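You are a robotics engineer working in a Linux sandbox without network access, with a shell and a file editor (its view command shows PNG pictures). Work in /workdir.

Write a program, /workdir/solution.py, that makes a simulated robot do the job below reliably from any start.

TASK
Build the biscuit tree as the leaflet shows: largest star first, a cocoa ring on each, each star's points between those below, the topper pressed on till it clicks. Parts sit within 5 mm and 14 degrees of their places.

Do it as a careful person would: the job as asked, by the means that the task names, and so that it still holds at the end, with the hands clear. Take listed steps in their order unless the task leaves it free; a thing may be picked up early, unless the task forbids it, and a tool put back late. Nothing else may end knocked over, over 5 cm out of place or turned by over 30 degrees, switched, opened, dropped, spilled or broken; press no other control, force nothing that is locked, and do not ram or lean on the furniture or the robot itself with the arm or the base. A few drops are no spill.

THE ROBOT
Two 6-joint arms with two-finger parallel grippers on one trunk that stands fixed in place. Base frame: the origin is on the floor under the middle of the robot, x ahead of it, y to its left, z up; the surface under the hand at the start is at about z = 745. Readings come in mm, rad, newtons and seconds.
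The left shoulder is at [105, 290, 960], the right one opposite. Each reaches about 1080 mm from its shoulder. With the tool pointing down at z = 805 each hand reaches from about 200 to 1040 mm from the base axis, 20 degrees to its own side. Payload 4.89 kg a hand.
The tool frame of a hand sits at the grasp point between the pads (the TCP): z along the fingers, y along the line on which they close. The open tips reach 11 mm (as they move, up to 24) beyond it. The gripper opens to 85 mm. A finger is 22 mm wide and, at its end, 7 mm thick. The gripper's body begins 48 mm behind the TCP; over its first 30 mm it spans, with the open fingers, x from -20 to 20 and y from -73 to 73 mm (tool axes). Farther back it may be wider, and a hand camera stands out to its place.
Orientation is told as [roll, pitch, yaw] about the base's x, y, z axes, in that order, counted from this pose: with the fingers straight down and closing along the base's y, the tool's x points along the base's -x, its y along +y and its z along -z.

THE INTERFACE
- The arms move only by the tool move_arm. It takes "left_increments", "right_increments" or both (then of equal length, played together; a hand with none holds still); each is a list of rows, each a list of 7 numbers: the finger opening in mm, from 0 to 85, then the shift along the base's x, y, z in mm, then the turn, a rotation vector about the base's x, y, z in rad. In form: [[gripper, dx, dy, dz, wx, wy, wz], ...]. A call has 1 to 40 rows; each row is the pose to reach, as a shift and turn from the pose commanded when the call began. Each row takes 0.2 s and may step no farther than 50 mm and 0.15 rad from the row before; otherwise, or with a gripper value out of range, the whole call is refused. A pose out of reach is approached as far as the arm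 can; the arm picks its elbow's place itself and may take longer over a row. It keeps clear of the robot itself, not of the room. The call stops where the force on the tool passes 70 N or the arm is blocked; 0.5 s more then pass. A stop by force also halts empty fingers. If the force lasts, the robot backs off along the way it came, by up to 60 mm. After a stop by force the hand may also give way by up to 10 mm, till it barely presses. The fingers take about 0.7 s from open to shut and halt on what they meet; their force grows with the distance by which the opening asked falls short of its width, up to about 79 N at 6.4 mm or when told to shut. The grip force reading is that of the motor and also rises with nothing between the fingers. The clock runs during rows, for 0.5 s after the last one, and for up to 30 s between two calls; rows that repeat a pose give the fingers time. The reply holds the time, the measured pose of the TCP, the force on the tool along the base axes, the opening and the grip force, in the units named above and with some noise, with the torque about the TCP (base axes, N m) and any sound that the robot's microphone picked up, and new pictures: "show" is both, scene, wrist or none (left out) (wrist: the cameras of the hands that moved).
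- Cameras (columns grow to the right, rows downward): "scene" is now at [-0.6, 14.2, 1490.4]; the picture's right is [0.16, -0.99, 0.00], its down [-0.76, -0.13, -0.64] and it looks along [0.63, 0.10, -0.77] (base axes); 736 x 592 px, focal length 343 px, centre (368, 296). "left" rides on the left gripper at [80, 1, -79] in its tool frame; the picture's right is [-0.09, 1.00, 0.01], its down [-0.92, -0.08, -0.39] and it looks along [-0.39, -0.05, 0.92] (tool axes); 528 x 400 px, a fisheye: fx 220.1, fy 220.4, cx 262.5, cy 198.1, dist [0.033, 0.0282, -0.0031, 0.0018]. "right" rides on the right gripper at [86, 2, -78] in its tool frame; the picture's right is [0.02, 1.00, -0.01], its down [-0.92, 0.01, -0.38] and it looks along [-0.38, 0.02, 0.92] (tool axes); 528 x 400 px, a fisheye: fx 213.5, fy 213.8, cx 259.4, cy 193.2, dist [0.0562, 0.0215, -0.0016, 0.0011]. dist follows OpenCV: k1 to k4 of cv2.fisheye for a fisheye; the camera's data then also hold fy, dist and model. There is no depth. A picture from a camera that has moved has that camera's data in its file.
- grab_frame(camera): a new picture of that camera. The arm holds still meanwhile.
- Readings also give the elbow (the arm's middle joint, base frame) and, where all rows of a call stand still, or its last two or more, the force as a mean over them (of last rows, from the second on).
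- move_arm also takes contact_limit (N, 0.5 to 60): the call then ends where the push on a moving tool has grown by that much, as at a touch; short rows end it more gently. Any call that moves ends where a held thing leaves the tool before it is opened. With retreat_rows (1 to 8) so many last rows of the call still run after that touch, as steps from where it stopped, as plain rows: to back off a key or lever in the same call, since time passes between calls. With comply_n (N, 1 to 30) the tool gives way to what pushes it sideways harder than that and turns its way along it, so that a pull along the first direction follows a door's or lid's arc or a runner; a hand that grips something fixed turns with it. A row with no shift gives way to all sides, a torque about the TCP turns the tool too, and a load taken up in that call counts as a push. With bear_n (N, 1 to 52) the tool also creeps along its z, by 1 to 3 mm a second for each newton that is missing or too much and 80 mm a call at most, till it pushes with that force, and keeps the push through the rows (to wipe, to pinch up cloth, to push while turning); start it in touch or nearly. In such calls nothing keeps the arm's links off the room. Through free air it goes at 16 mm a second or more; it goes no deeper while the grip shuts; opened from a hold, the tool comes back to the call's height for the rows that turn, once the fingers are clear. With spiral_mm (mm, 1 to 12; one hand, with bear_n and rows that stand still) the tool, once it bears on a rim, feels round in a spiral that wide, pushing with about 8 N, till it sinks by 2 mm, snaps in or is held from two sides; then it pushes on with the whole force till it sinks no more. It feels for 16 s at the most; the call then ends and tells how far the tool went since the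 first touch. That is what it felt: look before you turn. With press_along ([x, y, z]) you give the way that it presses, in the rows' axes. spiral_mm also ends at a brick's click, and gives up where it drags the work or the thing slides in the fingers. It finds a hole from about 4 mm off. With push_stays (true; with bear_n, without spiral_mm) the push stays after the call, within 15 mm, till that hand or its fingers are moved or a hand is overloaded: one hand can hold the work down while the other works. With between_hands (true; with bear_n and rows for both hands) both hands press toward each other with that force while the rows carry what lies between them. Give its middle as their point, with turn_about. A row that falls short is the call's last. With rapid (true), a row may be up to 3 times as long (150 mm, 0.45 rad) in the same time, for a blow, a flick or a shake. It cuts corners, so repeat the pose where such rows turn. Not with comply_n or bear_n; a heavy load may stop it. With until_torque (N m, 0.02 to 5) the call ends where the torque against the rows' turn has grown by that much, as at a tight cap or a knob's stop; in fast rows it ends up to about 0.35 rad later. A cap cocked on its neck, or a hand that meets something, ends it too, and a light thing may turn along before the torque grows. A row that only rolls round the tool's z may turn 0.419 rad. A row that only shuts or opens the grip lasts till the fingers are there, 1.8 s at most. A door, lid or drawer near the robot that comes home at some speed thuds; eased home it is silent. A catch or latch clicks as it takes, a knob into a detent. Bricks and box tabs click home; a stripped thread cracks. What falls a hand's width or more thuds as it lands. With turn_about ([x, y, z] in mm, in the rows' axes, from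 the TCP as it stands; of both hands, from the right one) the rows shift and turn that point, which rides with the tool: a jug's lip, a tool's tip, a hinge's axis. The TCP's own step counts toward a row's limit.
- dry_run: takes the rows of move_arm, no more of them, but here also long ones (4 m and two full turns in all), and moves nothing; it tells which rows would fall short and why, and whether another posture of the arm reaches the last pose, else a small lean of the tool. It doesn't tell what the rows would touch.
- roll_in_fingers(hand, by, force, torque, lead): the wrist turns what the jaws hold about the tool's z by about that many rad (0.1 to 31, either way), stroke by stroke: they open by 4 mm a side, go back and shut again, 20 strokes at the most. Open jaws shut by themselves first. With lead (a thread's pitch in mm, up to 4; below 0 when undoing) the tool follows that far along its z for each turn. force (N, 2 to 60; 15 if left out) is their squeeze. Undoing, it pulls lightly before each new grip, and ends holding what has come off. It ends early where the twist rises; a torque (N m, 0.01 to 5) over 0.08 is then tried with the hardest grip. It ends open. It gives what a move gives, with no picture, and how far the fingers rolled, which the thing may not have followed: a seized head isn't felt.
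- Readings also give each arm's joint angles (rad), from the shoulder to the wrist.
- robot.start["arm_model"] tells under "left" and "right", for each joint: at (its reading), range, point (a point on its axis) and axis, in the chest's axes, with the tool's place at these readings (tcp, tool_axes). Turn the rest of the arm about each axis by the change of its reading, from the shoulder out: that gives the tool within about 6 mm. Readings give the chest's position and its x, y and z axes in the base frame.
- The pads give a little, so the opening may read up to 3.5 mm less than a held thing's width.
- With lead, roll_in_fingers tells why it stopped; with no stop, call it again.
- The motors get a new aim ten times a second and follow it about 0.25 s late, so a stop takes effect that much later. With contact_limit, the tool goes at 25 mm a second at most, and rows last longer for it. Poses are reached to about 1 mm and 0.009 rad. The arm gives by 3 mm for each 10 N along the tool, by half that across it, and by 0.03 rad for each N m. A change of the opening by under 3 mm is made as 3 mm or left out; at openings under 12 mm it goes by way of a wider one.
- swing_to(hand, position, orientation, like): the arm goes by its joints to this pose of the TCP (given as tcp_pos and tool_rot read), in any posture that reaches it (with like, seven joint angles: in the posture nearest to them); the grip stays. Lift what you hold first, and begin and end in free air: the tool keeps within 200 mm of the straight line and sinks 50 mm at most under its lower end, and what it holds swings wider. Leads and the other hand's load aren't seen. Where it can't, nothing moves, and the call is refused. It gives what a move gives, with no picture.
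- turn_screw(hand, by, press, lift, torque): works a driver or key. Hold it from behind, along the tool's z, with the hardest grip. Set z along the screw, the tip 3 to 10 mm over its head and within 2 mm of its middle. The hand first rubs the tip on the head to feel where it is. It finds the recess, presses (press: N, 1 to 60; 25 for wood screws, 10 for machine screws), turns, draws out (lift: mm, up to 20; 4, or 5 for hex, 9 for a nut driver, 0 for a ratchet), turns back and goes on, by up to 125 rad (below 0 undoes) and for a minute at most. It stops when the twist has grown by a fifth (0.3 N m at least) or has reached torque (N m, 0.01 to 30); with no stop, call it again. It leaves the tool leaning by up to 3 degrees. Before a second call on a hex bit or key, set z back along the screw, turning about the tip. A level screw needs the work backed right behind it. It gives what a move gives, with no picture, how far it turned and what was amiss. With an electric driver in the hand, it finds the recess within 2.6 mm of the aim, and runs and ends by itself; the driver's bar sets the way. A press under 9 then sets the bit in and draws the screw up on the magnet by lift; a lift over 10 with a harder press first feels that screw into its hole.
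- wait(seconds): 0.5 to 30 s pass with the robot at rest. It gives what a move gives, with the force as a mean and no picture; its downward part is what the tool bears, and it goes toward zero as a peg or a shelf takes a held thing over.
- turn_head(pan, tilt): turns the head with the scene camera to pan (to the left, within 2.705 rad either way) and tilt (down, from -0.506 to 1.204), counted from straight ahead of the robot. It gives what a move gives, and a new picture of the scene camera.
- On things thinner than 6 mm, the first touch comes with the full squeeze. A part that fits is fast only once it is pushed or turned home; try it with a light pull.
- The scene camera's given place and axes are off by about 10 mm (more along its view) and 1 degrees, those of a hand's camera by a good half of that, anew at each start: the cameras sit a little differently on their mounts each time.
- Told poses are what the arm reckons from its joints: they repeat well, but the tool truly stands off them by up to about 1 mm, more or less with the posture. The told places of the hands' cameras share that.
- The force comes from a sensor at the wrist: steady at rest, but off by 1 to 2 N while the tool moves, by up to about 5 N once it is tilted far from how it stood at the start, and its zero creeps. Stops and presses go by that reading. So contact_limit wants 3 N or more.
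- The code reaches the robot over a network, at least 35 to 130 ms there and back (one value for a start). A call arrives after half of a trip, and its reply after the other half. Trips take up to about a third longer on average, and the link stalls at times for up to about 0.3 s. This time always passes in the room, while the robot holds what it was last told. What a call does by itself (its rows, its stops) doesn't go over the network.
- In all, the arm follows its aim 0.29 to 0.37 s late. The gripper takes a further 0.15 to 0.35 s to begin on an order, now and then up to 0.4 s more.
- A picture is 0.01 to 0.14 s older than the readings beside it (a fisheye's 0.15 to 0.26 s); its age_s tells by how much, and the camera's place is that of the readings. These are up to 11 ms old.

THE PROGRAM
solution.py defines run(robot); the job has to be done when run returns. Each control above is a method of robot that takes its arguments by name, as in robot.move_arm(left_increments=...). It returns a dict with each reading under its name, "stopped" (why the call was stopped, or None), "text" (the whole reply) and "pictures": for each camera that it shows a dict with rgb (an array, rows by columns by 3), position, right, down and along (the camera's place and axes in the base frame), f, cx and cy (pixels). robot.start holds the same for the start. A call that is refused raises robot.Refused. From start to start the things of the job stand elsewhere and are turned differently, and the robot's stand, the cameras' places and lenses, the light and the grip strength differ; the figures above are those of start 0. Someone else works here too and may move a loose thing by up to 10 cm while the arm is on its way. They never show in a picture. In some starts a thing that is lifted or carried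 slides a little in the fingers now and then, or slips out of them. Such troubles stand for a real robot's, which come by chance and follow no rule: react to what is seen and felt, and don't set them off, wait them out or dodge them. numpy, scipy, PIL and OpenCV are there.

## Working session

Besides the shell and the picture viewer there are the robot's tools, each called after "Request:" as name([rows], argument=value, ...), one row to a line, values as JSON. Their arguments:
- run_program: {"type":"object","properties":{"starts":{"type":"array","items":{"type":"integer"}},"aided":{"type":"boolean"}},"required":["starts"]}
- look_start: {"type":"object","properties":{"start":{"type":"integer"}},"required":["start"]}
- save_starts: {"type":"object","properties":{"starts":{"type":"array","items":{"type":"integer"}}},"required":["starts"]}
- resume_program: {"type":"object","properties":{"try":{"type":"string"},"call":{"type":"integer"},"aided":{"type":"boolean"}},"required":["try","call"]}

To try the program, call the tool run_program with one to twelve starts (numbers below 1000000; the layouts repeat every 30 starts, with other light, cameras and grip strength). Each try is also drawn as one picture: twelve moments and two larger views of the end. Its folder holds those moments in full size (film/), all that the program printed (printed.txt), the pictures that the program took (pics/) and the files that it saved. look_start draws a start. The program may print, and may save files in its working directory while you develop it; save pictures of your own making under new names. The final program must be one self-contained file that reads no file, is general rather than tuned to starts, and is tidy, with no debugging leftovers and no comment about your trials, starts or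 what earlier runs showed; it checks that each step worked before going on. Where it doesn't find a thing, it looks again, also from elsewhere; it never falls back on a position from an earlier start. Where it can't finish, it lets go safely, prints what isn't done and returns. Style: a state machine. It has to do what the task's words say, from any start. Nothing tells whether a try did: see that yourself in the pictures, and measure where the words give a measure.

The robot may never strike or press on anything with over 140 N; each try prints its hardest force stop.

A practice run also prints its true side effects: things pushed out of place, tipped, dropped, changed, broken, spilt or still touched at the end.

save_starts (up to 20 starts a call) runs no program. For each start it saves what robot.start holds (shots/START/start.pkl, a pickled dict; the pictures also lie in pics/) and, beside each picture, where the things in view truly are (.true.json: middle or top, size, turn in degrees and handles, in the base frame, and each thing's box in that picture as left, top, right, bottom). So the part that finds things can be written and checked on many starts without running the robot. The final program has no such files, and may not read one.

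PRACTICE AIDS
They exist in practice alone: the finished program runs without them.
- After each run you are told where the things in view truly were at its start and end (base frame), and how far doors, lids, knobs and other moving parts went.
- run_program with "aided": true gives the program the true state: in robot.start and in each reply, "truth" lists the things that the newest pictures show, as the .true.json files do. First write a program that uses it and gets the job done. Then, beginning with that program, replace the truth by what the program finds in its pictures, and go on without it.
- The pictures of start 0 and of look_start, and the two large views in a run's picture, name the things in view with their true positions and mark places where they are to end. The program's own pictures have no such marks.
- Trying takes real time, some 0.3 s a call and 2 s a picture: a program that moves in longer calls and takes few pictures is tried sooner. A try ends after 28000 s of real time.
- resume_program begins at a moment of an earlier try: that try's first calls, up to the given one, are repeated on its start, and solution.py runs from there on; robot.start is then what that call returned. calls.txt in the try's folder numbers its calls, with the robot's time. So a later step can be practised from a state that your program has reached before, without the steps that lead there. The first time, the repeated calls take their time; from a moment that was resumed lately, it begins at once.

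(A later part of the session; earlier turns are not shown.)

```bash
cd /workdir && cat src/e_build.py
```

```text
# ---------------------------------------------------------------- the job

ROOM_ON_LEFT = 640.0
MOST_PRESS = 34.0
MOST_SETBACKS = 8
LARGE_TIERS = 4


class State(Enum):
    FIND_STAND = auto()
    SURVEY = auto()
    CHOOSE = auto()
    LOCATE = auto()
    REACH = auto()
    TAKE = auto()
    AIM = auto()
    THREAD = auto()
    CHECK = auto()
    FIND_TOPPER = auto()
    STAND_TOPPER = auto()
    TAKE_TOPPER = auto()
    SET_TOPPER = auto()
    PRESS_TOPPER = auto()
    RECOVER = auto()
    PUT_BACK = auto()
    INSPECT = auto()
    SEARCH = auto()
    FINISH = auto()
    END = auto()


class Builder:
    """The state machine. Each state is the method of the same name and returns the next state."""

    def __init__(self, robot):
        self.robot = robot
        self.hands = [Hand(robot, "left"), Hand(robot, "right")]
        self.hand = self.hands[0]
        self.scale = 1.0
        self.rack_z = ROUGH_TABLE_Z + RACK_HEIGHT
        self.table_middle, self.table_yaw = None, 0.0
        self.disc = None
        self.boards, self.posts = {}, []
        self.shapes, self.loose = [], []
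        self.stacked = 0
        self.topper, self.topper_home = None, False
        self.part = self.grip = self.held = self.first_hold = self.taken_at = None
        self.setbacks, self.failed_headings = 0, []

    def run(self):
        state = State.FIND_STAND
        while state is not State.END:
            try:
                state = getattr(self, state.name.lower())()
            except (Trouble, self.robot.Refused) as trouble:
                print(f"{state.name}: {trouble}")
                self.setbacks += 1
                if state is State.FINISH:
                    state = State.END
                else:
                    state = State.RECOVER if self.setbacks <= MOST_SETBACKS else State.FINISH

    # ---- heights and places

    def level(self, height):
        """The z of a height above the table in the kit's proportions."""
        return self.rack_z + (height - RACK_HEIGHT) * self.scale

    def nearest_level(self, z, heights):
        nearest = min((self.level(height) for height in heights), key=lambda level: abs(level - z))
        return nearest if abs(nearest - z) < 5 else z

    @property
    def tip(self):
        return at_height(self.disc, self.level(DISC_HEIGHT + DOWEL_HEIGHT))

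    @property
    def travel_z(self):
        return self.level(DISC_HEIGHT + DOWEL_HEIGHT) + 45

    @property
    def seat(self):
        """Where the top of the next biscuit belongs."""
        return at_height(self.disc, self.level(DISC_HEIGHT + THICKNESS * (self.stacked + 1)))

    @property
    def wanted_yaw(self):
        return self.table_yaw + 30.0 * (self.stacked // 2)

    @property
    def room_below(self):
        """How far the fingers may reach under the next biscuit when it is on the tree."""
        return THICKNESS - 3 if self.stacked and self.stacked % 2 == 0 else -1.0

    @property
    def hides_stand(self):
        """Whether the next biscuit is so large that the camera sees little past it."""
        return self.stacked in range(0, 2 * LARGE_TIERS, 2)

    def facing(self, hand):
        return self.table_yaw + hand.inward(85)

    def hand_for(self, place):
        return self.hands[0 if (place - self.table_middle) @ direction(self.table_yaw + 90) > 0 else 1]

    # ---- moving about

    def past_wall(self, forearm):
        """How much too near the forearm is to the wall at the table's left end."""
        return max(0.0, (forearm - self.table_middle) @ direction(self.table_yaw + 90) - ROOM_ON_LEFT)

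    def awkwardness(self, place, heading, lean):
        """Least where the hand faces the stand and the arm has room."""
        forearm, strain = self.hand.posture(at_height(place, self.travel_z) - 15 * direction(heading), heading, lean)
        failures = sum(abs(heading - failed) < 15 for failed in self.failed_headings)
        return abs(heading - self.facing(self.hand)) + strain + 3 * self.past_wall(forearm) + 40 * failures

    def best_heading(self, place, lean, first, step):
        """The least awkward of the headings `first` + n * `step`."""
        return min(np.arange(first % step, 360, step), key=lambda heading: self.awkwardness(place, heading, lean))

    def crowding(self, points):
        """How deep the points reach into what stands around the chosen part."""
        things = [(post, 8.0) for post in self.posts] + [(self.seat, DISC_RADIUS), (self.tip, 30.0)]
        things += [(part.top, part.outer + 4 if isinstance(part, Star) else RING_RADIUS) for part in self.loose]
        return sum(max(0.0, min(radius + 10 - apart(point, top), top[2] + 4 - point[2]))
                   for top, radius in things if np.linalg.norm(at_height(top, self.part.top[2]) - self.part.top) > 6
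                   for point in points)

    def travel(self, hand, place, heading, lean):
        """Up, across above the dowel's tip, and down."""
        z = max(self.travel_z, place[2])
        if apart(hand.place, place) > 25 or abs(heading - hand.heading) > 20:
            if hand.place[2] < z - 10:
                hand.go(at_height(hand.aimed_place, z))
            hand.go(at_height(place, z), heading, lean)
        if np.linalg.norm(place - hand.place) > 1.5 or (heading, lean) != (hand.heading, hand.lean):
            hand.go(place, heading, lean)

    def rest(self, hand):
        hand.opening = WIDE_OPEN
        self.travel(hand, at_height(self.boards[hand], self.travel_z + 15), hand.inward(100), 25.0)

    def work_with(self, hand):
        if hand is not self.hand:
            self.rest(self.hand)
            self.hand = hand
        return hand

    # ---- looking

    def look_around(self, hand, middle, poses):
        """Pictures of a place from poses given as (turn inward, lean, height over the racks)."""
        views = []
        for turn, lean, height in poses:
            heading = hand.inward(turn)
            place = at_height(middle, self.rack_z + height) - (30 + lean) * direction(heading)
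            place[1] -= self.past_wall(hand.posture(place, heading, lean)[0])
            hand.go(place, heading, lean)
            views.append(hand.look())
        return views

    def scan(self, hand):
        """Pictures of a hand's half of the table, from other places after each setback."""
        self.rest(self.work_with(hand))
        middle = 0.75 * self.boards[hand] + 0.25 * self.table_middle
        middle += 25 * min(self.setbacks, 3) * direction(137 * self.setbacks)
        return self.look_around(hand, middle, ((100, 30, 190), (160, 5, 190), (40, 5, 190)))

    def see_stand(self, view, doubt=0.0):
        """Notes where the stand is, unless that is within `doubt` of where it was."""
        disc = follow_disc(view, self.disc, self.scale)
        if disc is None or apart(disc, self.disc) > 3:
            disc = find_disc(view, self.disc[2], self.scale)
        if disc is None:
            raise Trouble("the stand was not seen")
        if apart(disc, self.disc) > doubt:
            self.disc = disc

    def visit_stand(self):
        hand, heading = self.hand, self.facing(self.hand)
        hand.opening = WIDE_OPEN
        self.travel(hand, self.tip + 50 * UP - 70 * direction(heading), heading, FLANK_LEAN)
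        self.see_stand(hand.look())

    def see_topper(self, middle):
        hand = self.hand
        heading = self.table_yaw + hand.inward(105 + 12 * self.setbacks)
        self.travel(hand, middle + 70 * UP - 35 * direction(heading), heading, 40.0)
        views = [hand.look()]
        hand.go(middle + 70 * UP - 5 * direction(heading), lean=0.0)
        views.append(hand.look())
        near = [spot for spot in spot_toppers(views[0], middle[2]) if apart(spot.top, middle) < 35]
        return measure_topper(views, near[0].top, self.scale) if near else None

    # ---- the part in the hand

    def close_on(self, width, **pinch):
        hand = self.hand
        if not hand.pinch(width, **pinch):
            raise Trouble("the fingers found nothing")
        self.taken_at = (hand.aimed_place, hand.heading)

    def let_go(self):
        self.hand.set_opening(self.hand.opening + 13, rows=2)
        self.taken_at = None

    def reach_down(self, place):
        if not self.hand.go(place, pace=5, contact_limit=4):
            raise Trouble("the fingers met something on the way down")

    def feel_down(self, place, width):
        """Touches what a part lies on, then rises so far that the fingers can close to `width`."""
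        hand = self.hand
        hand.go(place - 14 * UP, pace=1.5, contact_limit=4)
        if hand.place[2] > place[2] + 3:
            raise Trouble("the fingers met something on the way down")
        growth = hand.axes @ (finger_corner(hand.opening) - finger_corner(width))
        hand.go(hand.place + (growth[2] + 1.0) * UP)

    def note_hold(self, part):
        self.held = (part, self.hand.place, self.hand.axes, self.hand.heading)

    def carried(self):
        """Where the held part is by now, if it has not slid."""
        part, place, axes, heading = self.held
        turn = Rotation.from_matrix(self.hand.axes @ axes.T)
        normal = (turn * Rotation.from_rotvec([*part.slope, 0.0], degrees=True)).apply(UP)
        return replace(part, top=self.hand.place + turn.apply(part.top - place),
                       yaw=part.yaw + self.hand.heading - heading,
                       slope=tuple(np.degrees(np.arcsin(np.cross(UP, normal)[:2]))))

    def sag(self, part):
        """By what angle the part hangs down ahead of the fingers."""
        return direction(self.hand.heading + 90)[:2] @ part.slope

    def see_held(self, view):
        expected = self.carried()
        if isinstance(expected, Star):
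            part = follow_star(view, expected)
        else:
            part = follow_ring(view, expected, self.scale, CIRCLE[abs(CIRCLE @ direction(self.hand.heading)) > 0.55])
        if part is None:
            raise Trouble("the biscuit is not in the fingers as it should be")
        self.note_hold(part)
        if self.sag(part) < -9:
            raise Trouble("the star is tipped up in the fingers")
        return part

    def see_socket(self):
        """Checks that the foot of the held topper is still at its place in the tool frame."""
        hand = self.hand
        expected = hand.place + hand.axes @ self.held
        foot = follow_socket(hand.look(), expected, self.scale)
        if foot is None or apart(foot, expected) > 3.5:
            raise Trouble("the topper is not in the fingers as it should be")

    # ---- states: getting to know the table

    def find_stand(self):
        if self.setbacks:
            for hand in self.hands:
                ahead = hand.foot + [400 + 30 * self.setbacks, -130 * hand.outward, 0]
                self.travel(hand, at_height(ahead, self.travel_z + 70), hand.inward(110), 35.0)
        views = [hand.look() for hand in self.hands] + [View(self.robot.grab_frame(camera="scene")["pictures"]["scene"])]
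        for view in views:
            self.disc = self.table_middle = find_disc(view, self.level(DISC_HEIGHT), self.scale)
            if self.disc is not None:
                return State.SURVEY
        raise Trouble("the stand was not seen")

    def survey_board(self, hand):
        """Measures a hand's camera on the biscuits of its board. Gives them and their height."""
        views = [hand.look()]
        tops = [part.top for part in find_biscuits(views[0], self.rack_z) if self.hand_for(part.top) is hand]
        if len(tops) < 4:
            raise Trouble(f"the {hand.side} board was not seen")
        self.boards[hand] = np.mean(tops, axis=0)
        middle = self.boards[hand] + 20 * min(self.setbacks, 1) * direction(137 * self.setbacks)
        poses = ((125, 48, 110), (125, 5, 160), (45, 10, 150), (95, 45, 110), (100, 25, 190))
        views += self.look_around(hand, middle, poses)
        mount, z = hand.mount, self.rack_z
        for _ in range(2):
            groups = group_sightings([View(view.picture, mount) for view in views], partial(find_biscuits, z=z))
            if len(groups) < 4:
                raise Trouble(f"the {hand.side} board was not seen")
            mount, z, miss = adjust_mount(groups, mount, z)
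        if miss > 0.6:
            raise Trouble(f"the pictures of the {hand.side} board do not agree")
        hand.mount = mount
        return [group[0][1] for group in groups
                if self.hand_for(group[0][1].top) is hand and abs(triangulate(group)[2] - z) < 8], z

    def survey(self):
        for hand in self.hands:
            beside = self.disc + [-30, 330 * hand.outward, 0]
            self.travel(hand, at_height(beside, self.rack_z + 250), hand.inward(160), 5.0)
        (left, left_z), (right, right_z) = (self.survey_board(hand) for hand in self.hands)
        stars = sorted((part for part in left + right if isinstance(part, Star)), key=lambda star: -star.size)
        rows = [sorted((part for part in parts if isinstance(part, Ring)), key=lambda ring: ring.top[1])
                for parts in (left, right)]
        if len(stars) != TIERS or min(len(row) for row in rows) < 3:
            raise Trouble("not all biscuits were seen")
        for row in rows:
            yaw = np.median([bearing(b.top - a.top) for a, b in combinations(row, 2)]) - 90
            for ring in row:
                ring.yaw = yaw
        self.table_yaw = np.mean([row[0].yaw for row in rows])
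        self.shapes, self.loose = stars, left + right
        self.posts = [part.top for part in self.loose]
        self.rack_z = (left_z + right_z) / 2
        self.scale = np.mean([star.size for star in stars]) / MEAN_STAR_SIZE
        self.disc = at_height(self.disc, self.level(DISC_HEIGHT))
        self.setbacks, self.failed_headings = 0, []
        return State.CHOOSE

    # ---- states: one biscuit

    def choose(self):
        if self.stacked == 2 * TIERS:
            return State.FIND_TOPPER
        if self.stacked % 2:
            fitting = sorted((part for part in self.loose if isinstance(part, Ring)),
                             key=lambda ring: apart(ring.top, self.disc) + 20 * abs(ring.top[2] - self.rack_z))
        else:
            fitting = [part for part in self.loose if isinstance(part, Star) and self.tier(part) == self.stacked // 2]
        if not fitting:
            raise Trouble("the next biscuit was not found")
        self.part = fitting[0]
        self.loose.remove(self.part)
        return State.LOCATE

    def tier(self, star):
        return int(np.argmin([abs(shape.size - star.size) for shape in self.shapes]))

    def grips(self):
        """The ways to take the chosen part; where it lies flat the fingers stay above its bottom."""
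        if isinstance(self.part, Star):
            grips = star_grips(self.part, self.scale)
        else:
            grips = ring_grips(self.scale, self.tip[2] - self.seat[2])
        on_tree = apart(self.part.top, self.disc) < DISC_RADIUS
        if abs(self.part.top[2] - self.rack_z) < 4 and not on_tree:
< truncated lines 346-371 >
..., grip.lean)
        view = hand.look()
        if isinstance(self.part, Ring):
            part = follow_ring(view, self.part, self.scale)
        else:
            part = follow_star(view, self.part)
            part = part and measure_star(view, replace(self.part, top=lay(view, part, self.part.top[2]).top, yaw=part.yaw))
        if part is None or (isinstance(part, Star) and self.tier(part) != self.stacked // 2):
            raise Trouble("the biscuit is not where it was")
        self.part = part
        return State.REACH

    def reach(self):
        hand = self.hand
        self.grip, heading = min(self.ways_to_grip(), key=lambda way: self.grip_cost(way) + abs(way[1] - hand.heading))
        grip, place = self.grip, self.grip_place(self.grip, heading)
        above = place + (22 + max(0.0, self.rack_z - self.part.top[2])) * UP
        hand.opening = min(grip.width + 11, WIDE_OPEN)
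        hand.go(above, heading, grip.lean, pace=10)
        if grip.below > 0:
            self.reach_down(place)
        else:
            self.feel_down(place, grip.width)
        return State.TAKE

    def take(self):
        """Pinches and lifts a little; a star that sags is set down again and pinched more firmly."""
        hand, grip = self.hand, self.grip
        place = hand.aimed_place
        for firmness in (1.0, 1.3, 1.5):
            self.close_on(grip.width, margin=grip.margin, squeeze=firmness * grip.squeeze)
            self.note_hold(self.part)
            self.first_hold = self.held
            hand.go(place + 7 * UP, pace=0.7 if self.hides_stand else 3)
            if self.sag(self.see_held(hand.look())) < self.sag(self.part) + 2:
                break
            hand.go(place, pace=3)
        hand.go(place + 18 * UP, pace=5)
        return State.AIM

    def aim(self):
        hand, part = self.hand, self.carried()
        if isinstance(part, Star):
            first, step, radius = hand.heading + self.wanted_yaw - part.yaw, 60.0, part.outer
        else:
            first, step, radius = self.facing(hand), 10.0, RING_RADIUS
        heading = self.best_heading(self.disc, hand.lean, first, step)
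        aside = (2.2 * radius + 25) * direction(heading - 90 * hand.outward)
        self.travel(hand, self.tip + 50 * UP - 80 * direction(heading) + aside, heading, hand.lean)
        view = hand.look()
        part = self.see_held(view)
        self.see_stand(view, doubt=3.0 if self.hides_stand else 0.0)
        for _ in range(5):
            clearance = 7 + radius * math.sin(math.radians(max(self.sag(part), 0.0)))
            miss = self.tip + (THICKNESS + clearance) * UP - part.top
            twist = wrap(self.wanted_yaw - part.yaw, 60) if isinstance(part, Star) else 0.0
            if np.linalg.norm(miss[:2]) < 0.7 and abs(twist) < 2:
                return State.THREAD
            if miss[2] > 3:
                hand.go(hand.place + miss[2] * UP)
                miss[2] = 0.0
            hand.go(hand.place + miss, hand.heading + twist, pace=25)
            part = self.see_held(hand.look())
        raise Trouble("the biscuit does not stay over the dowel")

    def level_on_tip(self):
        """Rests a sagging star on the dowel's tip and lowers the fingers to its height."""
        hand = self.hand
        hand.go(hand.place + self.tip + 3 * UP - self.carried().top, pace=5)
        self.held = self.first_hold
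        hand.go(hand.place + self.tip - 3 * UP - self.carried().top, pace=3)

    def thread(self):
        hand, grip = self.hand, self.grip
        if self.sag(self.carried()) > 15:
            self.level_on_tip()
        corner_z = self.seat[2] - THICKNESS * self.scale - min(grip.below - 1, self.room_below)
        place = at_height(hand.aimed_place, corner_z - (hand.axes @ finger_corner(grip.width))[2])
        if isinstance(self.part, Star) and hand.place[2] > place[2] + 45:
            hand.go(hand.aimed_place - (self.carried().top[2] - self.tip[2] + 6) * UP, pace=3, contact_limit=4)
            self.see_held(hand.look())
        arrived = any(hand.go(place, pace=6, contact_limit=4) or hand.place[2] < place[2] + 10 for _ in range(2))
        if not arrived:
            raise Trouble("the biscuit did not go down the dowel")
        self.let_go()
        hand.go(hand.place + 16 * UP, pace=8)
        hand.opening = WIDE_OPEN
        hand.go(self.checking_place(hand.heading), pace=15)
        return State.CHECK

    def checking_place(self, heading):
        return self.seat + 58 * UP - 50 * direction(heading)

    def check(self):
        view = self.hand.look()
        if self.stacked % 2:
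            if not is_cocoa(view, self.seat, self.scale):
                return State.SEARCH
        else:
            shape = replace(self.shapes[self.stacked // 2], top=self.seat)
            found = (follow_star(view, replace(shape, yaw=self.wanted_yaw + turn)) for turn in (0, 15, -15, 30))
            self.part = next((star for star in found if star and apart(star.top, self.seat) < 5), None)
            if self.part is None or is_cocoa(view, self.seat, self.scale):
                return State.SEARCH
            if abs(wrap(self.part.yaw - self.wanted_yaw, 60)) > 6 and self.setbacks < MOST_SETBACKS:
                self.setbacks += 1
                self.part = replace(shape, yaw=self.part.yaw)
                return State.LOCATE
        self.stacked += 1
        self.setbacks, self.failed_headings = 0, []
        return State.CHOOSE

    # ---- states: the topper

    def find_topper(self):
        for hand in reversed(self.hands):
            views = self.scan(hand)
            for z, reach in ((self.level(BOARD_HEIGHT + 15), 700), (self.tip[2] + 8, 15)):
                for group in group_sightings(views, partial(spot_toppers, z=z)):
                    middle = triangulate(group)
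                    if abs(middle[2] - z) > 25 or apart(middle, self.disc) > reach:
                        continue
                    self.topper = self.see_topper(at_height(middle, z))
                    if self.topper and z > self.tip[2]:
                        return State.PRESS_TOPPER
                    if self.topper:
                        return State.TAKE_TOPPER if self.topper.axis[2] > 0.9 else State.STAND_TOPPER
        raise Trouble("the topper was not found")

    def free_spot(self, behind):
        """A place on the hand's board with no post near it or under the low hand behind it."""
        posts = [post for post in self.posts if self.hand_for(post) is self.hand]
        hull = cv2.convexHull(np.float32(posts)[:, :2].copy())

        def room(spot):
            points = [spot + reach * behind for reach in (0, 60, 110, 150)]
            return min(min(cv2.pointPolygonTest(hull, tuple(point[:2]), True) + 45,
                           *(apart(point, post) for post in posts)) for point in points)

        steps = range(-150, 151, 10)
        return max((self.boards[self.hand] + [x, y, 0] for x in steps for y in steps), key=room)

    def stand_topper(self):
        """Takes the lying topper by its side points, tips it upright and sets it on the board."""
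        hand, topper = self.hand, self.topper
        points = topper.foot + (PLATE_MIDDLE + 0.31 * PLATE_RADIUS) * self.scale * topper.axis
        width = 1.95 * PLATE_RADIUS * self.scale
        inward = self.table_yaw + hand.inward(90)
        tip_heading = bearing(topper.axis)
        if abs(wrap(tip_heading - hand.inward(125))) < 90:
            heading, lean, last_heading, last_lean = tip_heading % 360, -32.0, inward, 63.0
        else:
            heading, lean, last_heading, last_lean = (tip_heading + 180) % 360, 45.0, (inward + 180) % 360, -50.0
        place = points - attitude(heading, lean) @ (finger_corner(width) * [np.sign(lean), 1, 1])
        hand.opening = width + 12
        self.travel(hand, place + 45 * UP, heading, lean)
        self.feel_down(place, width)
        self.close_on(width, **TOPPER_PINCH)
        offset = hand.axes.T @ (topper.foot - hand.place)
        hand.go(hand.place + 70 * UP, pace=20)
        spot = at_height(self.free_spot(-direction(inward)), self.level(BOARD_HEIGHT))
        place = spot - attitude(last_heading, last_lean) @ offset
        if apart(hand.place, self.boards[hand]) > 180:
            self.travel(hand, place + 75 * UP, last_heading, 0.0)
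        hand.go(place + 75 * UP, last_heading, 0.0)
        hand.go(place + 45 * UP, last_heading, last_lean)
        hand.go(place - 5 * UP, pace=1.5, contact_limit=4)
        self.let_go()
        hand.go(hand.place + 60 * UP, pace=12)
        hand.opening = WIDE_OPEN
        self.topper = self.see_topper(spot + 15 * UP)
        if self.topper is None or self.topper.axis[2] < 0.9:
            raise Trouble("the topper does not stand")
        return State.TAKE_TOPPER

    def take_topper(self):
        hand, topper = self.hand, self.topper
        foot = at_height(topper.foot + 21 * topper.axis, self.nearest_level(topper.foot[2], (0, BOARD_HEIGHT)))
        heading = self.best_heading(foot, 0.0, topper.yaw, 180.0)
        width = 2 * SOCKET_RADIUS * self.scale
        reach = (finger_corner(width)[2] + 5) * UP
        hand.opening = width + 18
        self.travel(hand, foot + reach + 50 * UP, heading, 0.0)
        if all(apart(spot.top, foot) > 10 for spot in spot_toppers(hand.look(), foot[2] + 20)):
            raise Trouble("the topper is not where it was")
        self.reach_down(foot + reach)
        self.close_on(width, **TOPPER_PINCH)
        self.held = hand.axes.T @ (foot - hand.place) * [1, 0, 1]
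        hand.go(hand.aimed_place + 20 * UP, pace=5)
        self.see_socket()
        return State.SET_TOPPER

    def set_topper(self):
        """Lowers the socket over the dowel's tip, trying a little to each side if it meets the rim."""
        hand = self.hand
        heading = self.table_yaw + hand.inward(90)
        reach = -attitude(heading, 0.0) @ self.held
        self.travel(hand, self.tip + reach + 25 * UP - 80 * direction(heading), heading, 0.0)
        self.see_stand(hand.look())
        hand.clicked = False
        for ahead, aside in ((0, 0), (2, 0), (-2, 0), (0, 2), (0, -2), (4, 0), (-4, 0)):
            tip = self.tip + ahead * direction(heading) + aside * direction(heading + 90)
            hand.go(tip + reach + 6 * UP, pace=25)
            hand.go(tip + reach - (SOCKET_DEPTH - 1) * UP, pace=0.8, contact_limit=3.5)
            self.see_socket()
            if hand.place[2] < (tip + reach)[2] - 8:
                self.let_go()
                self.topper = Topper(tip - SOCKET_DEPTH * UP, Rotation.from_euler("z", heading, degrees=True))
                return State.PRESS_TOPPER
            hand.go(tip + reach + 6 * UP, pace=5)
        raise Trouble("the topper did not go onto the dowel")

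    def press_topper(self):
        """Presses on the socket's shoulders with a finger on each side of the plate."""
        hand = self.hand
        gap = PLATE_THICKNESS + 3.5
        shoulders = self.tip[2] + (SOCKET_HEIGHT - SOCKET_DEPTH) * self.scale
        place = at_height(self.topper.foot, shoulders + finger_corner(gap)[2])
        self.travel(hand, place + 8 * UP, self.best_heading(place, 0.0, self.topper.yaw, 180.0), 0.0)
        if not hand.clicked:
            hand.set_opening(gap, rows=2)
            if hand.go(place - 5 * UP, pace=1.5, contact_limit=4) and not hand.clicked:
                raise Trouble("the topper is not on the dowel")
            hand.press(MOST_PRESS)
            hand.go(hand.place + 4 * UP)
            hand.set_opening(45.0, rows=2)
        hand.go(hand.place + 50 * UP, pace=12)
        self.topper_home = hand.clicked
        return State.FINISH

    # ---- states: when something went wrong

    def recover(self):
        if not self.shapes:
            return State.FIND_STAND
        hand = self.hand
        hand.read(self.robot.wait(seconds=1.0))
        if self.taken_at and hand.holds:
            return State.AIM if self.stacked < 2 * TIERS and self.setbacks % 2 else State.PUT_BACK
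        if not self.taken_at:
            self.failed_headings.append(hand.heading)
        self.let_go()
        hand.go(at_height(hand.place, max(hand.place[2], self.travel_z + 15)), pace=25)
        return State.INSPECT if self.stacked < 2 * TIERS else State.FIND_TOPPER

    def set_down(self):
        """Brings the held part back to where it lay, however it has slid in the fingers."""
        hand = self.hand
        place, heading = self.taken_at
        hand.go(at_height(hand.place, self.travel_z + 15))
        if self.stacked < 2 * TIERS:
            hand.go(hand.place, lean=np.clip(hand.lean + self.sag(self.carried()), 15.0, FLAT_LEAN))
            self.travel(hand, at_height(place, self.travel_z), heading, hand.lean)
            place = hand.place + self.part.top - self.carried().top
        self.travel(hand, at_height(place, self.travel_z), heading, hand.lean)
        hand.go(place + 30 * UP)
        hand.go(place - 2 * UP, pace=2, contact_limit=4)
        self.let_go()
        hand.go(hand.place + 30 * UP, pace=10)

    def put_back(self):
        self.set_down()
        return State.LOCATE if self.stacked < 2 * TIERS else State.FIND_TOPPER

    def inspect(self):
        """Goes to look whether the lost biscuit has slid down the dowel."""
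        self.visit_stand()
        self.travel(self.hand, self.checking_place(self.hand.heading), self.hand.heading, FLANK_LEAN)
        return State.CHECK

    def search(self):
        """Takes stock of the loose biscuits, be they on a post, on a board or on the table."""
        self.loose = []
        heights = (RACK_HEIGHT, DISC_HEIGHT + THICKNESS, BOARD_HEIGHT + THICKNESS, THICKNESS)
        for hand in sorted(self.hands, key=lambda other: other is not self.hand):
            views = self.scan(hand)
            for level in map(self.level, heights):
                for group in group_sightings(views, partial(find_biscuits, z=level, scale=self.scale)):
                    z = triangulate(group)[2]
                    part = lay(*group[0], self.nearest_level(z, heights))
                    known = any(apart(part.top, other.top) < 15 for other in self.loose)
                    if abs(z - level) < 10 and apart(part.top, self.disc) > 15 and not known:
                        self.loose.append(replace(part, yaw=self.table_yaw) if isinstance(part, Ring) else part)
        return State.CHOOSE

    def finish(self):
        if self.topper_home:
            print("The tree is built and the topper has clicked.")
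        else:
            print(f"Not done: {2 * TIERS - self.stacked} biscuits are not on the tree, and the topper has not clicked.")
        if self.taken_at and self.hand.holds:
            self.set_down()
        if self.hand in self.boards:
            self.hand.go(at_height(self.hand.place, max(self.hand.place[2], self.travel_z + 15)), pace=25)
            self.rest(self.hand)
        return State.END


def run(robot):
    Builder(robot).run()
```

```bash
cd /workdir && sed -n 340,378p src/e_build.py; cat src/a_head.py src/bb_views.py src/d_grips.py
```

```text
        if isinstance(self.part, Star):
            grips = star_grips(self.part, self.scale)
        else:
            grips = ring_grips(self.scale, self.tip[2] - self.seat[2])
        on_tree = apart(self.part.top, self.disc) < DISC_RADIUS
        if abs(self.part.top[2] - self.rack_z) < 4 and not on_tree:
            return grips
        room = self.room_below if apart(self.part.top, self.disc) < 6 else -1.0
        return [replace(grip, below=min(grip.below, room)) for grip in grips]

    def grip_place(self, grip, heading):
        corner = self.part.top - grip.back * direction(heading) + grip.aside * direction(heading + 90)
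        corner[2] -= THICKNESS * self.scale + grip.below
        return corner - attitude(heading, grip.lean) @ finger_corner(grip.width)

    def ways_to_grip(self):
        return [(grip, heading) for grip in self.grips()
                for heading in np.arange((self.part.yaw + grip.twist) % grip.step, 360, grip.step)]

    def grip_cost(self, way):
        grip, heading = way
        pose = (self.grip_place(grip, heading), heading, grip.lean)
        return self.awkwardness(*pose) + 10 * self.crowding(underside(*pose, grip.width + 11))

    def locate(self):
        hand = self.work_with(self.hand_for(self.part.top))
        if self.hides_stand:
            self.visit_stand()
        grip, heading = min(self.ways_to_grip(), key=self.grip_cost)
        rise = 40 + max(0.0, self.rack_z - self.part.top[2])
        hand.opening = WIDE_OPEN
        self.travel(hand, self.grip_place(grip, heading) + rise * UP - 15 * direction(heading), heading, grip.lean)
        view = hand.look()
        if isinstance(self.part, Ring):
            part = follow_ring(view, self.part, self.scale)
        else:
            part = follow_star(view, self.part)
            part = part and measure_star(view, replace(self.part, top=lay(view, part, self.part.top[2]).top, yaw=part.yaw))
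        if part is None or (isinstance(part, Star) and self.tier(part) != self.stacked // 2):
"""Builds the biscuit tree: stars from large to small, a ring on each, the topper last.

The hands lean so that their cameras look straight down past the fingertips. In that
attitude a biscuit can be held by its edge and carried all the way down the dowel.
Lengths are in mm and angles in degrees.
"""
import math
from dataclasses import dataclass, replace
from enum import Enum, auto
from functools import partial
from itertools import combinations

import cv2
import numpy as np
from scipy.ndimage import map_coordinates
from scipy.optimize import least_squares
from scipy.spatial.transform import Rotation

UP = np.array([0.0, 0.0, 1.0])

# Proportions of the kit; the survey measures the scale that goes with them.
TIERS = 9
MEAN_STAR_SIZE = 23.87
THICKNESS = 8.45
RING_RADIUS = 12.9
DISC_RADIUS = 62.0
DISC_HEIGHT = 18.9
DOWEL_HEIGHT = 167.0
RACK_HEIGHT = 46.3
BOARD_HEIGHT = 9.3
SOCKET_RADIUS = 10.7
SOCKET_HEIGHT = 17.1
SOCKET_DEPTH = 13.5
PLATE_MIDDLE = 29.7
PLATE_RADIUS = 17.9
PLATE_THICKNESS = 6.2
ROUGH_TABLE_Z = 745.0


def direction(heading):
    return np.array([math.cos(math.radians(heading)), math.sin(math.radians(heading)), 0.0])


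def bearing(vector):
    return math.degrees(math.atan2(vector[1], vector[0]))


def wrap(angle, period=360.0):
    return (angle + period / 2) % period - period / 2


def apart(a, b):
    """Distance between two places as seen from above."""
    return math.hypot(a[0] - b[0], a[1] - b[1])


def at_height(place, z):
    return np.array([place[0], place[1], z])




# ---------------------------------------------------------------- seeing from several places

def find_biscuits(view, z, scale=1.0):
    return find_stars(view, z) + find_rings(view, z, scale)


def group_sightings(views, find):
    """Lists of (view, part) that show the same part, the steepest sighting first."""
    groups = []
    for view in views:
        for part in find(view):
            if apart(part.top, view.origin) > 1.3 * (view.origin[2] - part.top[2]):
                continue
            same = [group for group in groups
                    if type(group[0][1]) is type(part) and apart(group[0][1].top, part.top) < 28]
            if same:
                same[0].append((view, part))
            else:
                groups.append([(view, part)])
    return [sorted(group, key=lambda seen: apart(seen[0].origin, seen[1].top))
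            for group in groups if len({view for view, _ in group}) > 1]


def triangulate(group):
    """The point nearest to the lines of sight of a group of sightings."""
    rays = [(part.top - view.origin) / np.linalg.norm(part.top - view.origin) for view, part in group]
    across = [np.eye(3) - np.outer(ray, ray) for ray in rays]
    return np.linalg.solve(sum(across), sum(plane @ view.origin for plane, (view, _) in zip(across, group)))


def adjust_mount(groups, mount, z):
    """The camera's mount and the biscuits' height that make all sightings agree, and the miss in pixels."""
    pixels = [[view.project(part.top) for view, part in group] for group in groups]
    views = {view for group in groups for view, _ in group}

    def misses(values):
        mounted = {view: View(view.picture, values[:6]) for view in views}
        return np.concatenate([mounted[view].project(at_height(place, values[6])) - pixel
                               for group, seen, place in zip(groups, pixels, values[7:].reshape(-1, 2))
                               for (view, _), pixel in zip(group, seen)])

    slack = np.array([8.0, 8.0, 8.0, 0.012, 0.012, 0.012])
    values = np.concatenate([mount, [z], *(group[0][1].top[:2] for group in groups)])
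    for loss in ("soft_l1", "cauchy"):
        values = least_squares(lambda trial: np.r_[misses(trial), 0.3 * trial[:6] / slack], values,
                               loss=loss, f_scale=0.5, x_scale="jac", max_nfev=30).x
    return values[:6], values[6], float(np.median(np.abs(misses(values))))


# ---------------------------------------------------------------- grips

USUAL_LEAN = 38.0
FLANK_LEAN = 44.0
FLAT_LEAN = 54.0
CAMERA_HEADROOM = 112.0
TOPPER_PINCH = {"margin": 1.8, "squeeze": 2.5}


@dataclass
class Grip:
    """How a biscuit is taken.

    The hand heads `twist` from the biscuit's yaw, give or take whole steps. The fingers'
    corner goes `back` behind its middle, `aside` to the left and `below` under its bottom.
    The jaws span `width`, give or take `margin`, and hold with the grip force `squeeze`.
    """
    twist: float
    step: float
    lean: float
    width: float
    below: float
    back: float = 0.0
    aside: float = 0.0
    margin: float = 1.5
    squeeze: float = 1.5


def star_grips(star, scale):
    """By two points near the star's middle; if the jaws can't span them, by a flank and the next point."""
    reach, blunt = 1.84 * star.size - 8.6 * scale, 2.55 * scale
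    for spread, margin in ((90, 4.5), (60, 2.0)):
        back, across, _ = direction(spread)
        width = 2 * (reach * across + blunt * back)
        if width < 72:
            return [Grip(spread, 60.0, USUAL_LEAN, width, 3.0, reach * back, margin=margin)]
    notch = star.inner * direction(30)
    taper = bearing([star.outer - notch[0], notch[1]])
    flank = direction(taper) @ [blunt, reach, 0]
    point, back = direction(30 + taper) @ [reach, blunt, 0], direction(30 + taper) @ [-blunt, reach, 0]
    return [Grip(-side * taper, 60.0, FLANK_LEAN, point + flank, 9.0, back - 1, side * (point - flank) / 2, squeeze=3.0)
            for side in (1, -1)]


def ring_grips(scale, dowel_left):
    """Leaning further where the dowel would otherwise meet the camera."""
    lean = FLAT_LEAN if dowel_left > CAMERA_HEADROOM else USUAL_LEAN
    return [Grip(22.5, 45.0, lean, 2 * RING_RADIUS * scale - 0.4, 1.0)]


def underside(place, heading, lean, gap):
    """Points on the lower side of the fingers and of the gripper's body."""
    fingers = [[-11, side * (gap / 2 + out), z] for side in (1, -1) for out, z in ((4, finger_corner(gap)[2]), (12, -15))]
    body = [[x, share * half, z] for x, half, z in ((-20, 65, -48), (-52, 37, -75), (-45, 25, -100), (-45, 25, -130))
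            for share in np.linspace(-1, 1, 5)]
    return place + np.array(fingers + body) @ attitude(heading, lean).T
```

```bash
cd /workdir && cat src/b_vision.py
```

```text
# ---------------------------------------------------------------- seeing

class View:
    """One picture with its camera; `mount` corrects the told place and axes."""

    def __init__(self, picture, mount=np.zeros(6)):
        self.picture = picture
        self.rgb = picture["rgb"]
        axes = np.column_stack([picture[name] for name in ("right", "down", "along")])
        self.origin = np.asarray(picture["position"]) + axes @ mount[:3]
        self.axes = axes @ Rotation.from_rotvec(mount[3:]).as_matrix()
        self.focal = np.array([picture["f"], picture.get("fy", picture["f"])])
        self.middle = np.array([picture["cx"], picture["cy"]]) - 0.5
        self.dist = picture["dist"] if picture.get("model") == "fisheye" else None

    def stretch(self, angle):
        return 1 + sum(k * angle ** (2 * i + 2) for i, k in enumerate(self.dist))

    def project(self, points):
        local = (np.asarray(points) - self.origin) @ self.axes
        if self.dist is None:
            return local[..., :2] / np.maximum(local[..., 2:], 1.0) * self.focal + self.middle
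        off_axis = np.linalg.norm(local[..., :2], axis=-1, keepdims=True) + 1e-9
        angle = np.arctan2(off_axis, local[..., 2:])
        return local[..., :2] / off_axis * angle * self.stretch(angle) * self.focal + self.middle

    def rays(self, pixels):
        flat = (np.asarray(pixels, float) - self.middle) / self.focal
        radius = np.linalg.norm(flat, axis=-1, keepdims=True) + 1e-9
        angle = np.arctan(radius)
        if self.dist is not None:
            for _ in range(15):
                angle = radius / self.stretch(angle)
        return np.concatenate([flat / radius * np.sin(angle), np.cos(angle)], axis=-1) @ self.axes.T

    def on_level(self, pixels, z):
        rays = self.rays(pixels)
        return self.origin + rays * (z - self.origin[2]) / np.minimum(rays[..., 2:], -1e-3)

    def mm_per_pixel(self, point):
        return np.linalg.norm(point - self.origin) / self.focal[0]

    def mix(self, red, green, blue):
        return self.rgb.astype(np.float32) @ np.float32([red, green, blue])

    def tint(self, red, green, blue):
        """A mix of the colours that does not depend on the brightness."""
        blurred = cv2.GaussianBlur(self.rgb.astype(np.float32), (0, 0), 0.7)
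        return blurred @ np.float32([red, green, blue]) / (blurred.sum(axis=2) + 30)

    def colours(self, points):
        pixels = self.project(points)
        return np.stack([sample(self.rgb[..., c].astype(np.float32), pixels) for c in range(3)], axis=-1)

    def patches(self, mask, z):
        """Middle, area and outline of each patch of the mask, laid on the level z."""
        contours, family = cv2.findContours(mask.astype(np.uint8), cv2.RETR_CCOMP, cv2.CHAIN_APPROX_NONE)
        for index, contour in enumerate(contours):
            if family[0, index, 3] >= 0 or len(contour) < 16 or self.rays(contour[:, 0])[:, 2].max() > -0.4:
                continue
            outline = self.on_level(contour[:, 0], z)
            moments = cv2.moments(outline[:, :2].astype(np.float32))
            if moments["m00"] > 50:
                middle = np.array([moments["m10"] / moments["m00"], moments["m01"] / moments["m00"], z])
                yield middle, moments["m00"], outline


def sample(field, pixels):
    return map_coordinates(field, [pixels[..., 1], pixels[..., 0]], order=1, mode="nearest")


def find_edges(view, field, points, outward, reach):
    """Where the field falls most steeply along each normal: pixel, normal and steepness."""
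    pixels = view.project(points)
    normals = view.project(points + 0.1 * outward) - pixels
    normals /= np.linalg.norm(normals, axis=1, keepdims=True) + 1e-12
    reach = max(reach / view.mm_per_pixel(points.mean(axis=0)), 1.5)
    steps = np.arange(-reach, reach + 0.01, 0.1)
    line = pixels[:, None] + normals[:, None] * steps[None, :, None]
    fall = sum(sample(field, line - normals[:, None] * d) - sample(field, line + normals[:, None] * d)
               for d in (0.4, 0.7, 1.0)) / 3
    best = np.argmax(fall * (1 - 0.2 * (steps / max(reach, 4.0)) ** 2), axis=1)
    rows = np.arange(len(points))
    inside = (best > 0) & (best < len(steps) - 1)
    return line[rows, best], normals, fall[rows, best] * inside


def fit_outline(view, field, outline, start, slack, reaches, least_fall):
    """Fits outline(values) -> (points, outward) to the edges of the field.

    `slack` tells how far each value may be off. Gives the values and the share of the
    outline that lies on an edge.
    """
    start, slack = np.asarray(start, float), np.asarray(slack, float)
    values = start
    for reach in reaches:
        found, normals, fall = find_edges(view, field, *outline(values), reach)
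        strong = fall > max(least_fall, 0.25 * np.percentile(fall, 80))

        def misses(trial):
            return ((view.project(outline(trial)[0]) - found) * normals).sum(axis=1)

        values = least_squares(lambda trial: np.r_[misses(trial)[strong], 0.3 * (trial - start) / slack], values,
                               loss="cauchy", f_scale=0.3 * reach, max_nfev=15).x
    return values, float(np.mean(strong & (np.abs(misses(values)) < 0.9)))


@dataclass(eq=False)
class Star:
    """A star by its icing: middle, heading of a point, radii of points and notches."""
    top: np.ndarray
    yaw: float
    outer: float
    inner: float
    slope: tuple = (0.0, 0.0)

    @property
    def size(self):
        return math.sqrt(abs(self.outer * self.inner))

    def outline(self):
        angles = np.radians(self.yaw + 30 * np.arange(13))
        radii = np.where(np.arange(13) % 2, self.inner, self.outer)
        corners = np.column_stack([radii * np.cos(angles), radii * np.sin(angles), np.zeros(13)])
        sides = np.diff(corners, axis=0)
        from_notch = np.linspace(0.12, 0.68, 7)
        shares = np.where(np.arange(12)[:, None] % 2, from_notch, 1 - from_notch)
        points = (corners[:12, None] + sides[:, None] * shares[..., None]).reshape(-1, 3)
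        outward = np.repeat(np.cross(sides, UP) / np.linalg.norm(sides[0]), len(from_notch), axis=0)
        tipped = Rotation.from_rotvec([*self.slope, 0.0], degrees=True).as_matrix()
        return self.top + points @ tipped.T, outward @ tipped.T


@dataclass(eq=False)
class Ring:
    top: np.ndarray
    yaw: float = 0.0
    slope: tuple = (0.0, 0.0)


@dataclass(eq=False)
class Spot:
    """A yellow patch that may be the topper."""
    top: np.ndarray


def lay(view, part, z):
    """The part that looks the same in this view but has its top at the height z."""
    share = (z - view.origin[2]) / (part.top[2] - view.origin[2])
    sizes = {"outer": share * part.outer, "inner": share * part.inner} if isinstance(part, Star) else {}
    return replace(part, top=view.origin + share * (part.top - view.origin), **sizes)


def icing(view):
    return view.mix(-1, 1, 0)


def find_stars(view, z):
    """The level stars in a picture, taking their tops to be at the height z."""
    greenness = view.tint(-1, 1, 0)
    stars = []
    for middle, area, rim in (patch for level in (0.035, 0.07, 0.01) for patch in view.patches(greenness > level, z)):
        if not 150 < area < 4500 or any(apart(middle, known.top) < 25 for known in stars):
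            continue
        spokes = (rim - middle) @ [1, 1j, 0]
        radii = np.abs(spokes)
        sixfold = np.mean((radii - radii.mean()) * np.exp(6j * np.angle(spokes)))
        if abs(sixfold) < 0.4 * radii.std():
            continue
        grown = area + len(rim) * view.mm_per_pixel(middle) ** 2 / 2
        outer = 1.1 * np.percentile(radii, 97) + 1
        star = measure_star(view, Star(middle, np.degrees(np.angle(sixfold)) / 6, outer, grown / (3 * outer)))
        stars += [star] if star else []
    return stars


def measure_star(view, rough):
    """Place, turn and shape of a level star whose height is known, or None."""
    def star(values):
        return Star(at_height(values, rough.top[2]), *values[2:])

    start = [*rough.top[:2], rough.yaw, rough.outer, rough.inner]
    values, share = fit_outline(view, icing(view), lambda v: star(v).outline(), start, 10.0, (3, 2, 1.2), 8)
    return star(values) if share > 0.7 else None


def follow_star(view, star):
    """The pose of a star of known shape near where it is expected, or None."""
    def moved(values):
        return replace(star, top=values[:3], yaw=values[3], slope=tuple(values[4:]))

    best, best_share = None, 0.6
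    for reaches in ((4, 3, 2, 1.2), (10, 8, 6, 5, 4, 3, 2, 1.2)):
        values, share = fit_outline(view, icing(view), lambda v: moved(v).outline(),
                                    [*star.top, star.yaw, *star.slope], [5, 5, 3, 10, 3, 3], reaches, 8)
        if share > best_share:
            best, best_share = moved(values), share
        if best_share > 0.75:
            break
    return best


CIRCLE = np.array([direction(a) for a in range(0, 360, 6)])


def drum_outline(view, top, radius, height, guess, spokes=CIRCLE):
    """The silhouette of an upright cylinder that stands near `guess`."""
    facing = spokes @ (view.origin - guess) > radius
    return top + radius * spokes - np.outer(facing, UP) * height, spokes


def find_circles(view, field, z, radius, bore, least):
    """Places on the level z, best first, where the field drops all round at the radius."""
    pitch = radius / 9
    reach = 1.6 * (view.origin[2] - z)
    x, y = np.meshgrid(*(np.arange(-reach, reach, pitch) + middle for middle in view.origin[:2]))
    grid = np.stack([x, y, np.full_like(x, z)], axis=-1)
    plan = sample(field, view.project(grid))
    offsets = np.add.outer(1j * np.arange(-14, 15), np.arange(-14, 15)) / 9
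    inside = (abs(offsets) > bore) & (abs(offsets) < 0.95)
    outside = (abs(offsets) > 1.1) & (abs(offsets) < 1.45)
    drops = []
    for turn in np.exp(2j * np.pi * np.arange(6) / 6):
        sector = abs(np.angle(offsets * turn)) < np.pi / 6
        kernel = (inside & sector) / np.sum(inside & sector) - (outside & sector) / np.sum(outside & sector)
        drops.append(cv2.filter2D(plan, -1, kernel))
    drops = np.sort(drops, axis=0)
    score = np.where(drops[1] > least, drops[:4].mean(axis=0), 0)
    peaks = (score == cv2.dilate(score, np.ones((21, 21), np.uint8))) & (score > least)
    return grid[peaks][np.argsort(-score[peaks])]


def follow_ring(view, ring, scale, spokes=CIRCLE):
    """The ring near where it is expected, or None; `spokes` point to the free parts of its rim."""
    def outline(values):
        return drum_outline(view, at_height(values, ring.top[2]), values[2], THICKNESS * scale, ring.top, spokes)

    radius = RING_RADIUS * scale
    darker, redder = view.mix(-0.4, -0.6, 0), view.mix(0.7, -1, 0)
    for field in (darker, redder):
        values, share = fit_outline(view, field, outline, [*ring.top[:2], radius], [5, 5, 1], (5, 3, 1.5), 5)
        top = at_height(values, ring.top[2])
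        fits = share > 0.55 and abs(values[2] / radius - 1) < 0.09
        if fits and is_cocoa(view, top, scale) and is_dark(view, top, scale):
            return replace(ring, top=top)
    return None


def is_cocoa(view, top, scale):
    """Whether the face round a biscuit's hole is brown."""
    red, green, _ = np.median(view.colours(top + 0.72 * RING_RADIUS * scale * CIRCLE), axis=0)
    return red > 1.08 * green


def is_dark(view, top, scale):
    """Whether a ring's face at this place is darker than what lies around it."""
    face, around = (view.colours(top + share * RING_RADIUS * scale * CIRCLE)[:, 1] for share in (0.72, 1.7))
    return np.percentile(face, 65) < 0.8 * np.percentile(around, 85)


def find_rings(view, z, scale):
    darkness = -np.log(view.mix(0.2, 0.8, 0) + 10)
    places = find_circles(view, darkness, z, RING_RADIUS * scale, 0.55, 0.1)
    return [ring for ring in (follow_ring(view, Ring(place), scale) for place in places[:25]) if ring]


def follow_disc(view, top, scale):
    """The middle of the stand's disc near `top`, or None."""
    def outline(values):
        return drum_outline(view, at_height(values, top[2]), values[2], DISC_HEIGHT * scale, top)

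    radius = DISC_RADIUS * scale
    rough, _ = fit_outline(view, view.tint(-1, 0, 1), outline, [*top[:2], radius], [20, 20, 0.1], (8, 4), 0.01)
    values, share = fit_outline(view, view.mix(-0.6, 0, 1), outline, [*rough[:2], radius], 5.0, (4, 2.5, 2), 6)
    return at_height(values, top[2]) if share > 0.4 and abs(values[2] / radius - 1) < 0.1 else None


def find_disc(view, z, scale):
    """The middle of the stand's pale disc anywhere in the picture, or None."""
    places = find_circles(view, view.tint(-0.5, -0.5, 1), z, DISC_RADIUS * scale, 0.72, 0.012)
    found = (follow_disc(view, place, scale) for place in places[:3])
    return next((top for top in found if top is not None), None)


@dataclass
class Topper:
    """The middle of its socket's mouth, and its axes: x across the plate, z toward the tip."""
    foot: np.ndarray
    turn: Rotation

    @property
    def axis(self):
        return self.turn.apply(UP)

    @property
    def yaw(self):
        return bearing(self.turn.apply([1, 0, 0]))

    def pieces(self, scale):
        """Corners of the convex pieces: the socket and the five points."""
        rim = SOCKET_RADIUS * CIRCLE[::2]
        pieces = [np.concatenate([rim, rim + SOCKET_HEIGHT * UP])]
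        radii = PLATE_RADIUS * np.array([0.59, 1, 1, 0.59, 0.1])
        face = np.array([0, PLATE_THICKNESS / 2, 0])
        for point in range(5):
            angles = np.radians(72 * point + np.array([-36, -4.5, 4.5, 36, 180]))
            corners = np.column_stack([radii * np.sin(angles), 0 * radii, PLATE_MIDDLE + radii * np.cos(angles)])
            pieces.append(np.concatenate([corners + face, corners - face]))
        return [self.foot + self.turn.apply(scale * piece) for piece in pieces]


def yellowness(view):
    return view.tint(0.6, 0.4, -1)


class Silhouette:
    """The yellow patch that a picture shows at a place."""
    SPAN = 110

    def __init__(self, view, place):
        self.view = view
        self.corner = np.round(view.project(place)) - self.SPAN // 2
        field = cv2.getRectSubPix(yellowness(view), (self.SPAN, self.SPAN), tuple(self.corner + (self.SPAN - 1) / 2))
        radii = np.hypot(*(np.indices(field.shape) - self.SPAN // 2)) * view.mm_per_pixel(place)
        yellow, ground = np.percentile(field[radii < 12], 85), np.median(field[(radii > 20) & (radii < 35)])
        cover = np.clip((field - ground) / max(yellow - ground, 0.04) * 1.6 - 0.3, 0, 1)
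        _, labels = cv2.connectedComponents((cover > 0.5).astype(np.uint8))
        own = labels == 1 + np.argmax(np.bincount(labels[radii < 12], minlength=2)[1:])
        self.cover = cover * cv2.dilate(own.astype(np.uint8), np.ones((5, 5), np.uint8))

    def misses(self, pieces):
        drawn = np.zeros((4 * self.SPAN, 4 * self.SPAN), np.uint8)
        for piece in pieces:
            pixels = 16 * (4 * (self.view.project(piece) - self.corner) + 1.5)
            cv2.fillConvexPoly(drawn, cv2.convexHull(np.round(pixels).astype(np.int32)), 255, cv2.LINE_8, 4)
        drawn = cv2.resize(drawn, (self.SPAN, self.SPAN), interpolation=cv2.INTER_AREA) / 255
        return (cv2.GaussianBlur(drawn, (0, 0), 1.0) - self.cover).ravel()


def spot_toppers(view, z):
    """Yellow patches of about the topper's size, the yellowest first."""
    field = yellowness(view)
    spots = []
    for level in np.arange(0.4, 0.15, -0.03):
        mask = cv2.morphologyEx((field > level).astype(np.uint8), cv2.MORPH_OPEN, np.ones((3, 3), np.uint8))
        for middle, area, _ in view.patches(mask, z):
            if 300 < area < 1500 and all(apart(middle, spot.top) > 30 for spot in spots):
                spots.append(Spot(middle))
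    return spots


def measure_topper(views, middle, scale):
    """The topper near `middle`, standing or lying, from its silhouettes; or None."""
    silhouettes = [Silhouette(view, middle) for view in views]

    def posed(values, turn):
        turn = Rotation.from_rotvec(3 * values[3:], degrees=True) * turn
        return Topper(middle + values[:3] - turn.apply(21 * scale * UP), turn)

    def misses(values, turn):
        pieces = posed(values, turn).pieces(scale)
        return np.concatenate([silhouette.misses(pieces) for silhouette in silhouettes])

    def refine(values, turn, free, rounds):
        for _ in range(rounds):
            miss = misses(values, turn)
            slopes = np.column_stack([(misses(values + 0.5 * unit, turn) - misses(values - 0.5 * unit, turn))
                                      for unit in np.eye(6)[:free]])
            values = values - np.eye(6)[:, :free] @ np.linalg.solve(slopes.T @ slopes + np.eye(free), slopes.T @ miss)
        return np.abs(misses(values, turn)).sum(), values, turn

    turns = [(0, heading) for heading in range(0, 180, 20)] + [(100, heading) for heading in range(0, 360, 20)]
    trials = [refine(np.zeros(6), Rotation.from_euler("xz", turn, degrees=True), 3, 3) for turn in turns]
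    trials.sort(key=lambda trial: trial[0])
    miss, values, turn = min((refine(*trial[1:], 6, 15) for trial in trials[:4]), key=lambda trial: trial[0])
    return posed(values, turn) if miss < 0.2 * sum(silhouette.cover.sum() for silhouette in silhouettes) else None


def follow_socket(view, foot, scale):
    """The foot of an upright topper near where it is expected, by the near rim of its socket; or None."""
    spokes = CIRCLE[CIRCLE @ direction(bearing(view.origin - foot)) > 0.6]

    def outline(values):
        return at_height(values, foot[2]) + SOCKET_RADIUS * scale * spokes, spokes

    values, share = fit_outline(view, yellowness(view), outline, foot[:2], 5.0, (4, 2.5, 1.5), 0.01)
    return at_height(values, foot[2]) if share > 0.6 else None
```

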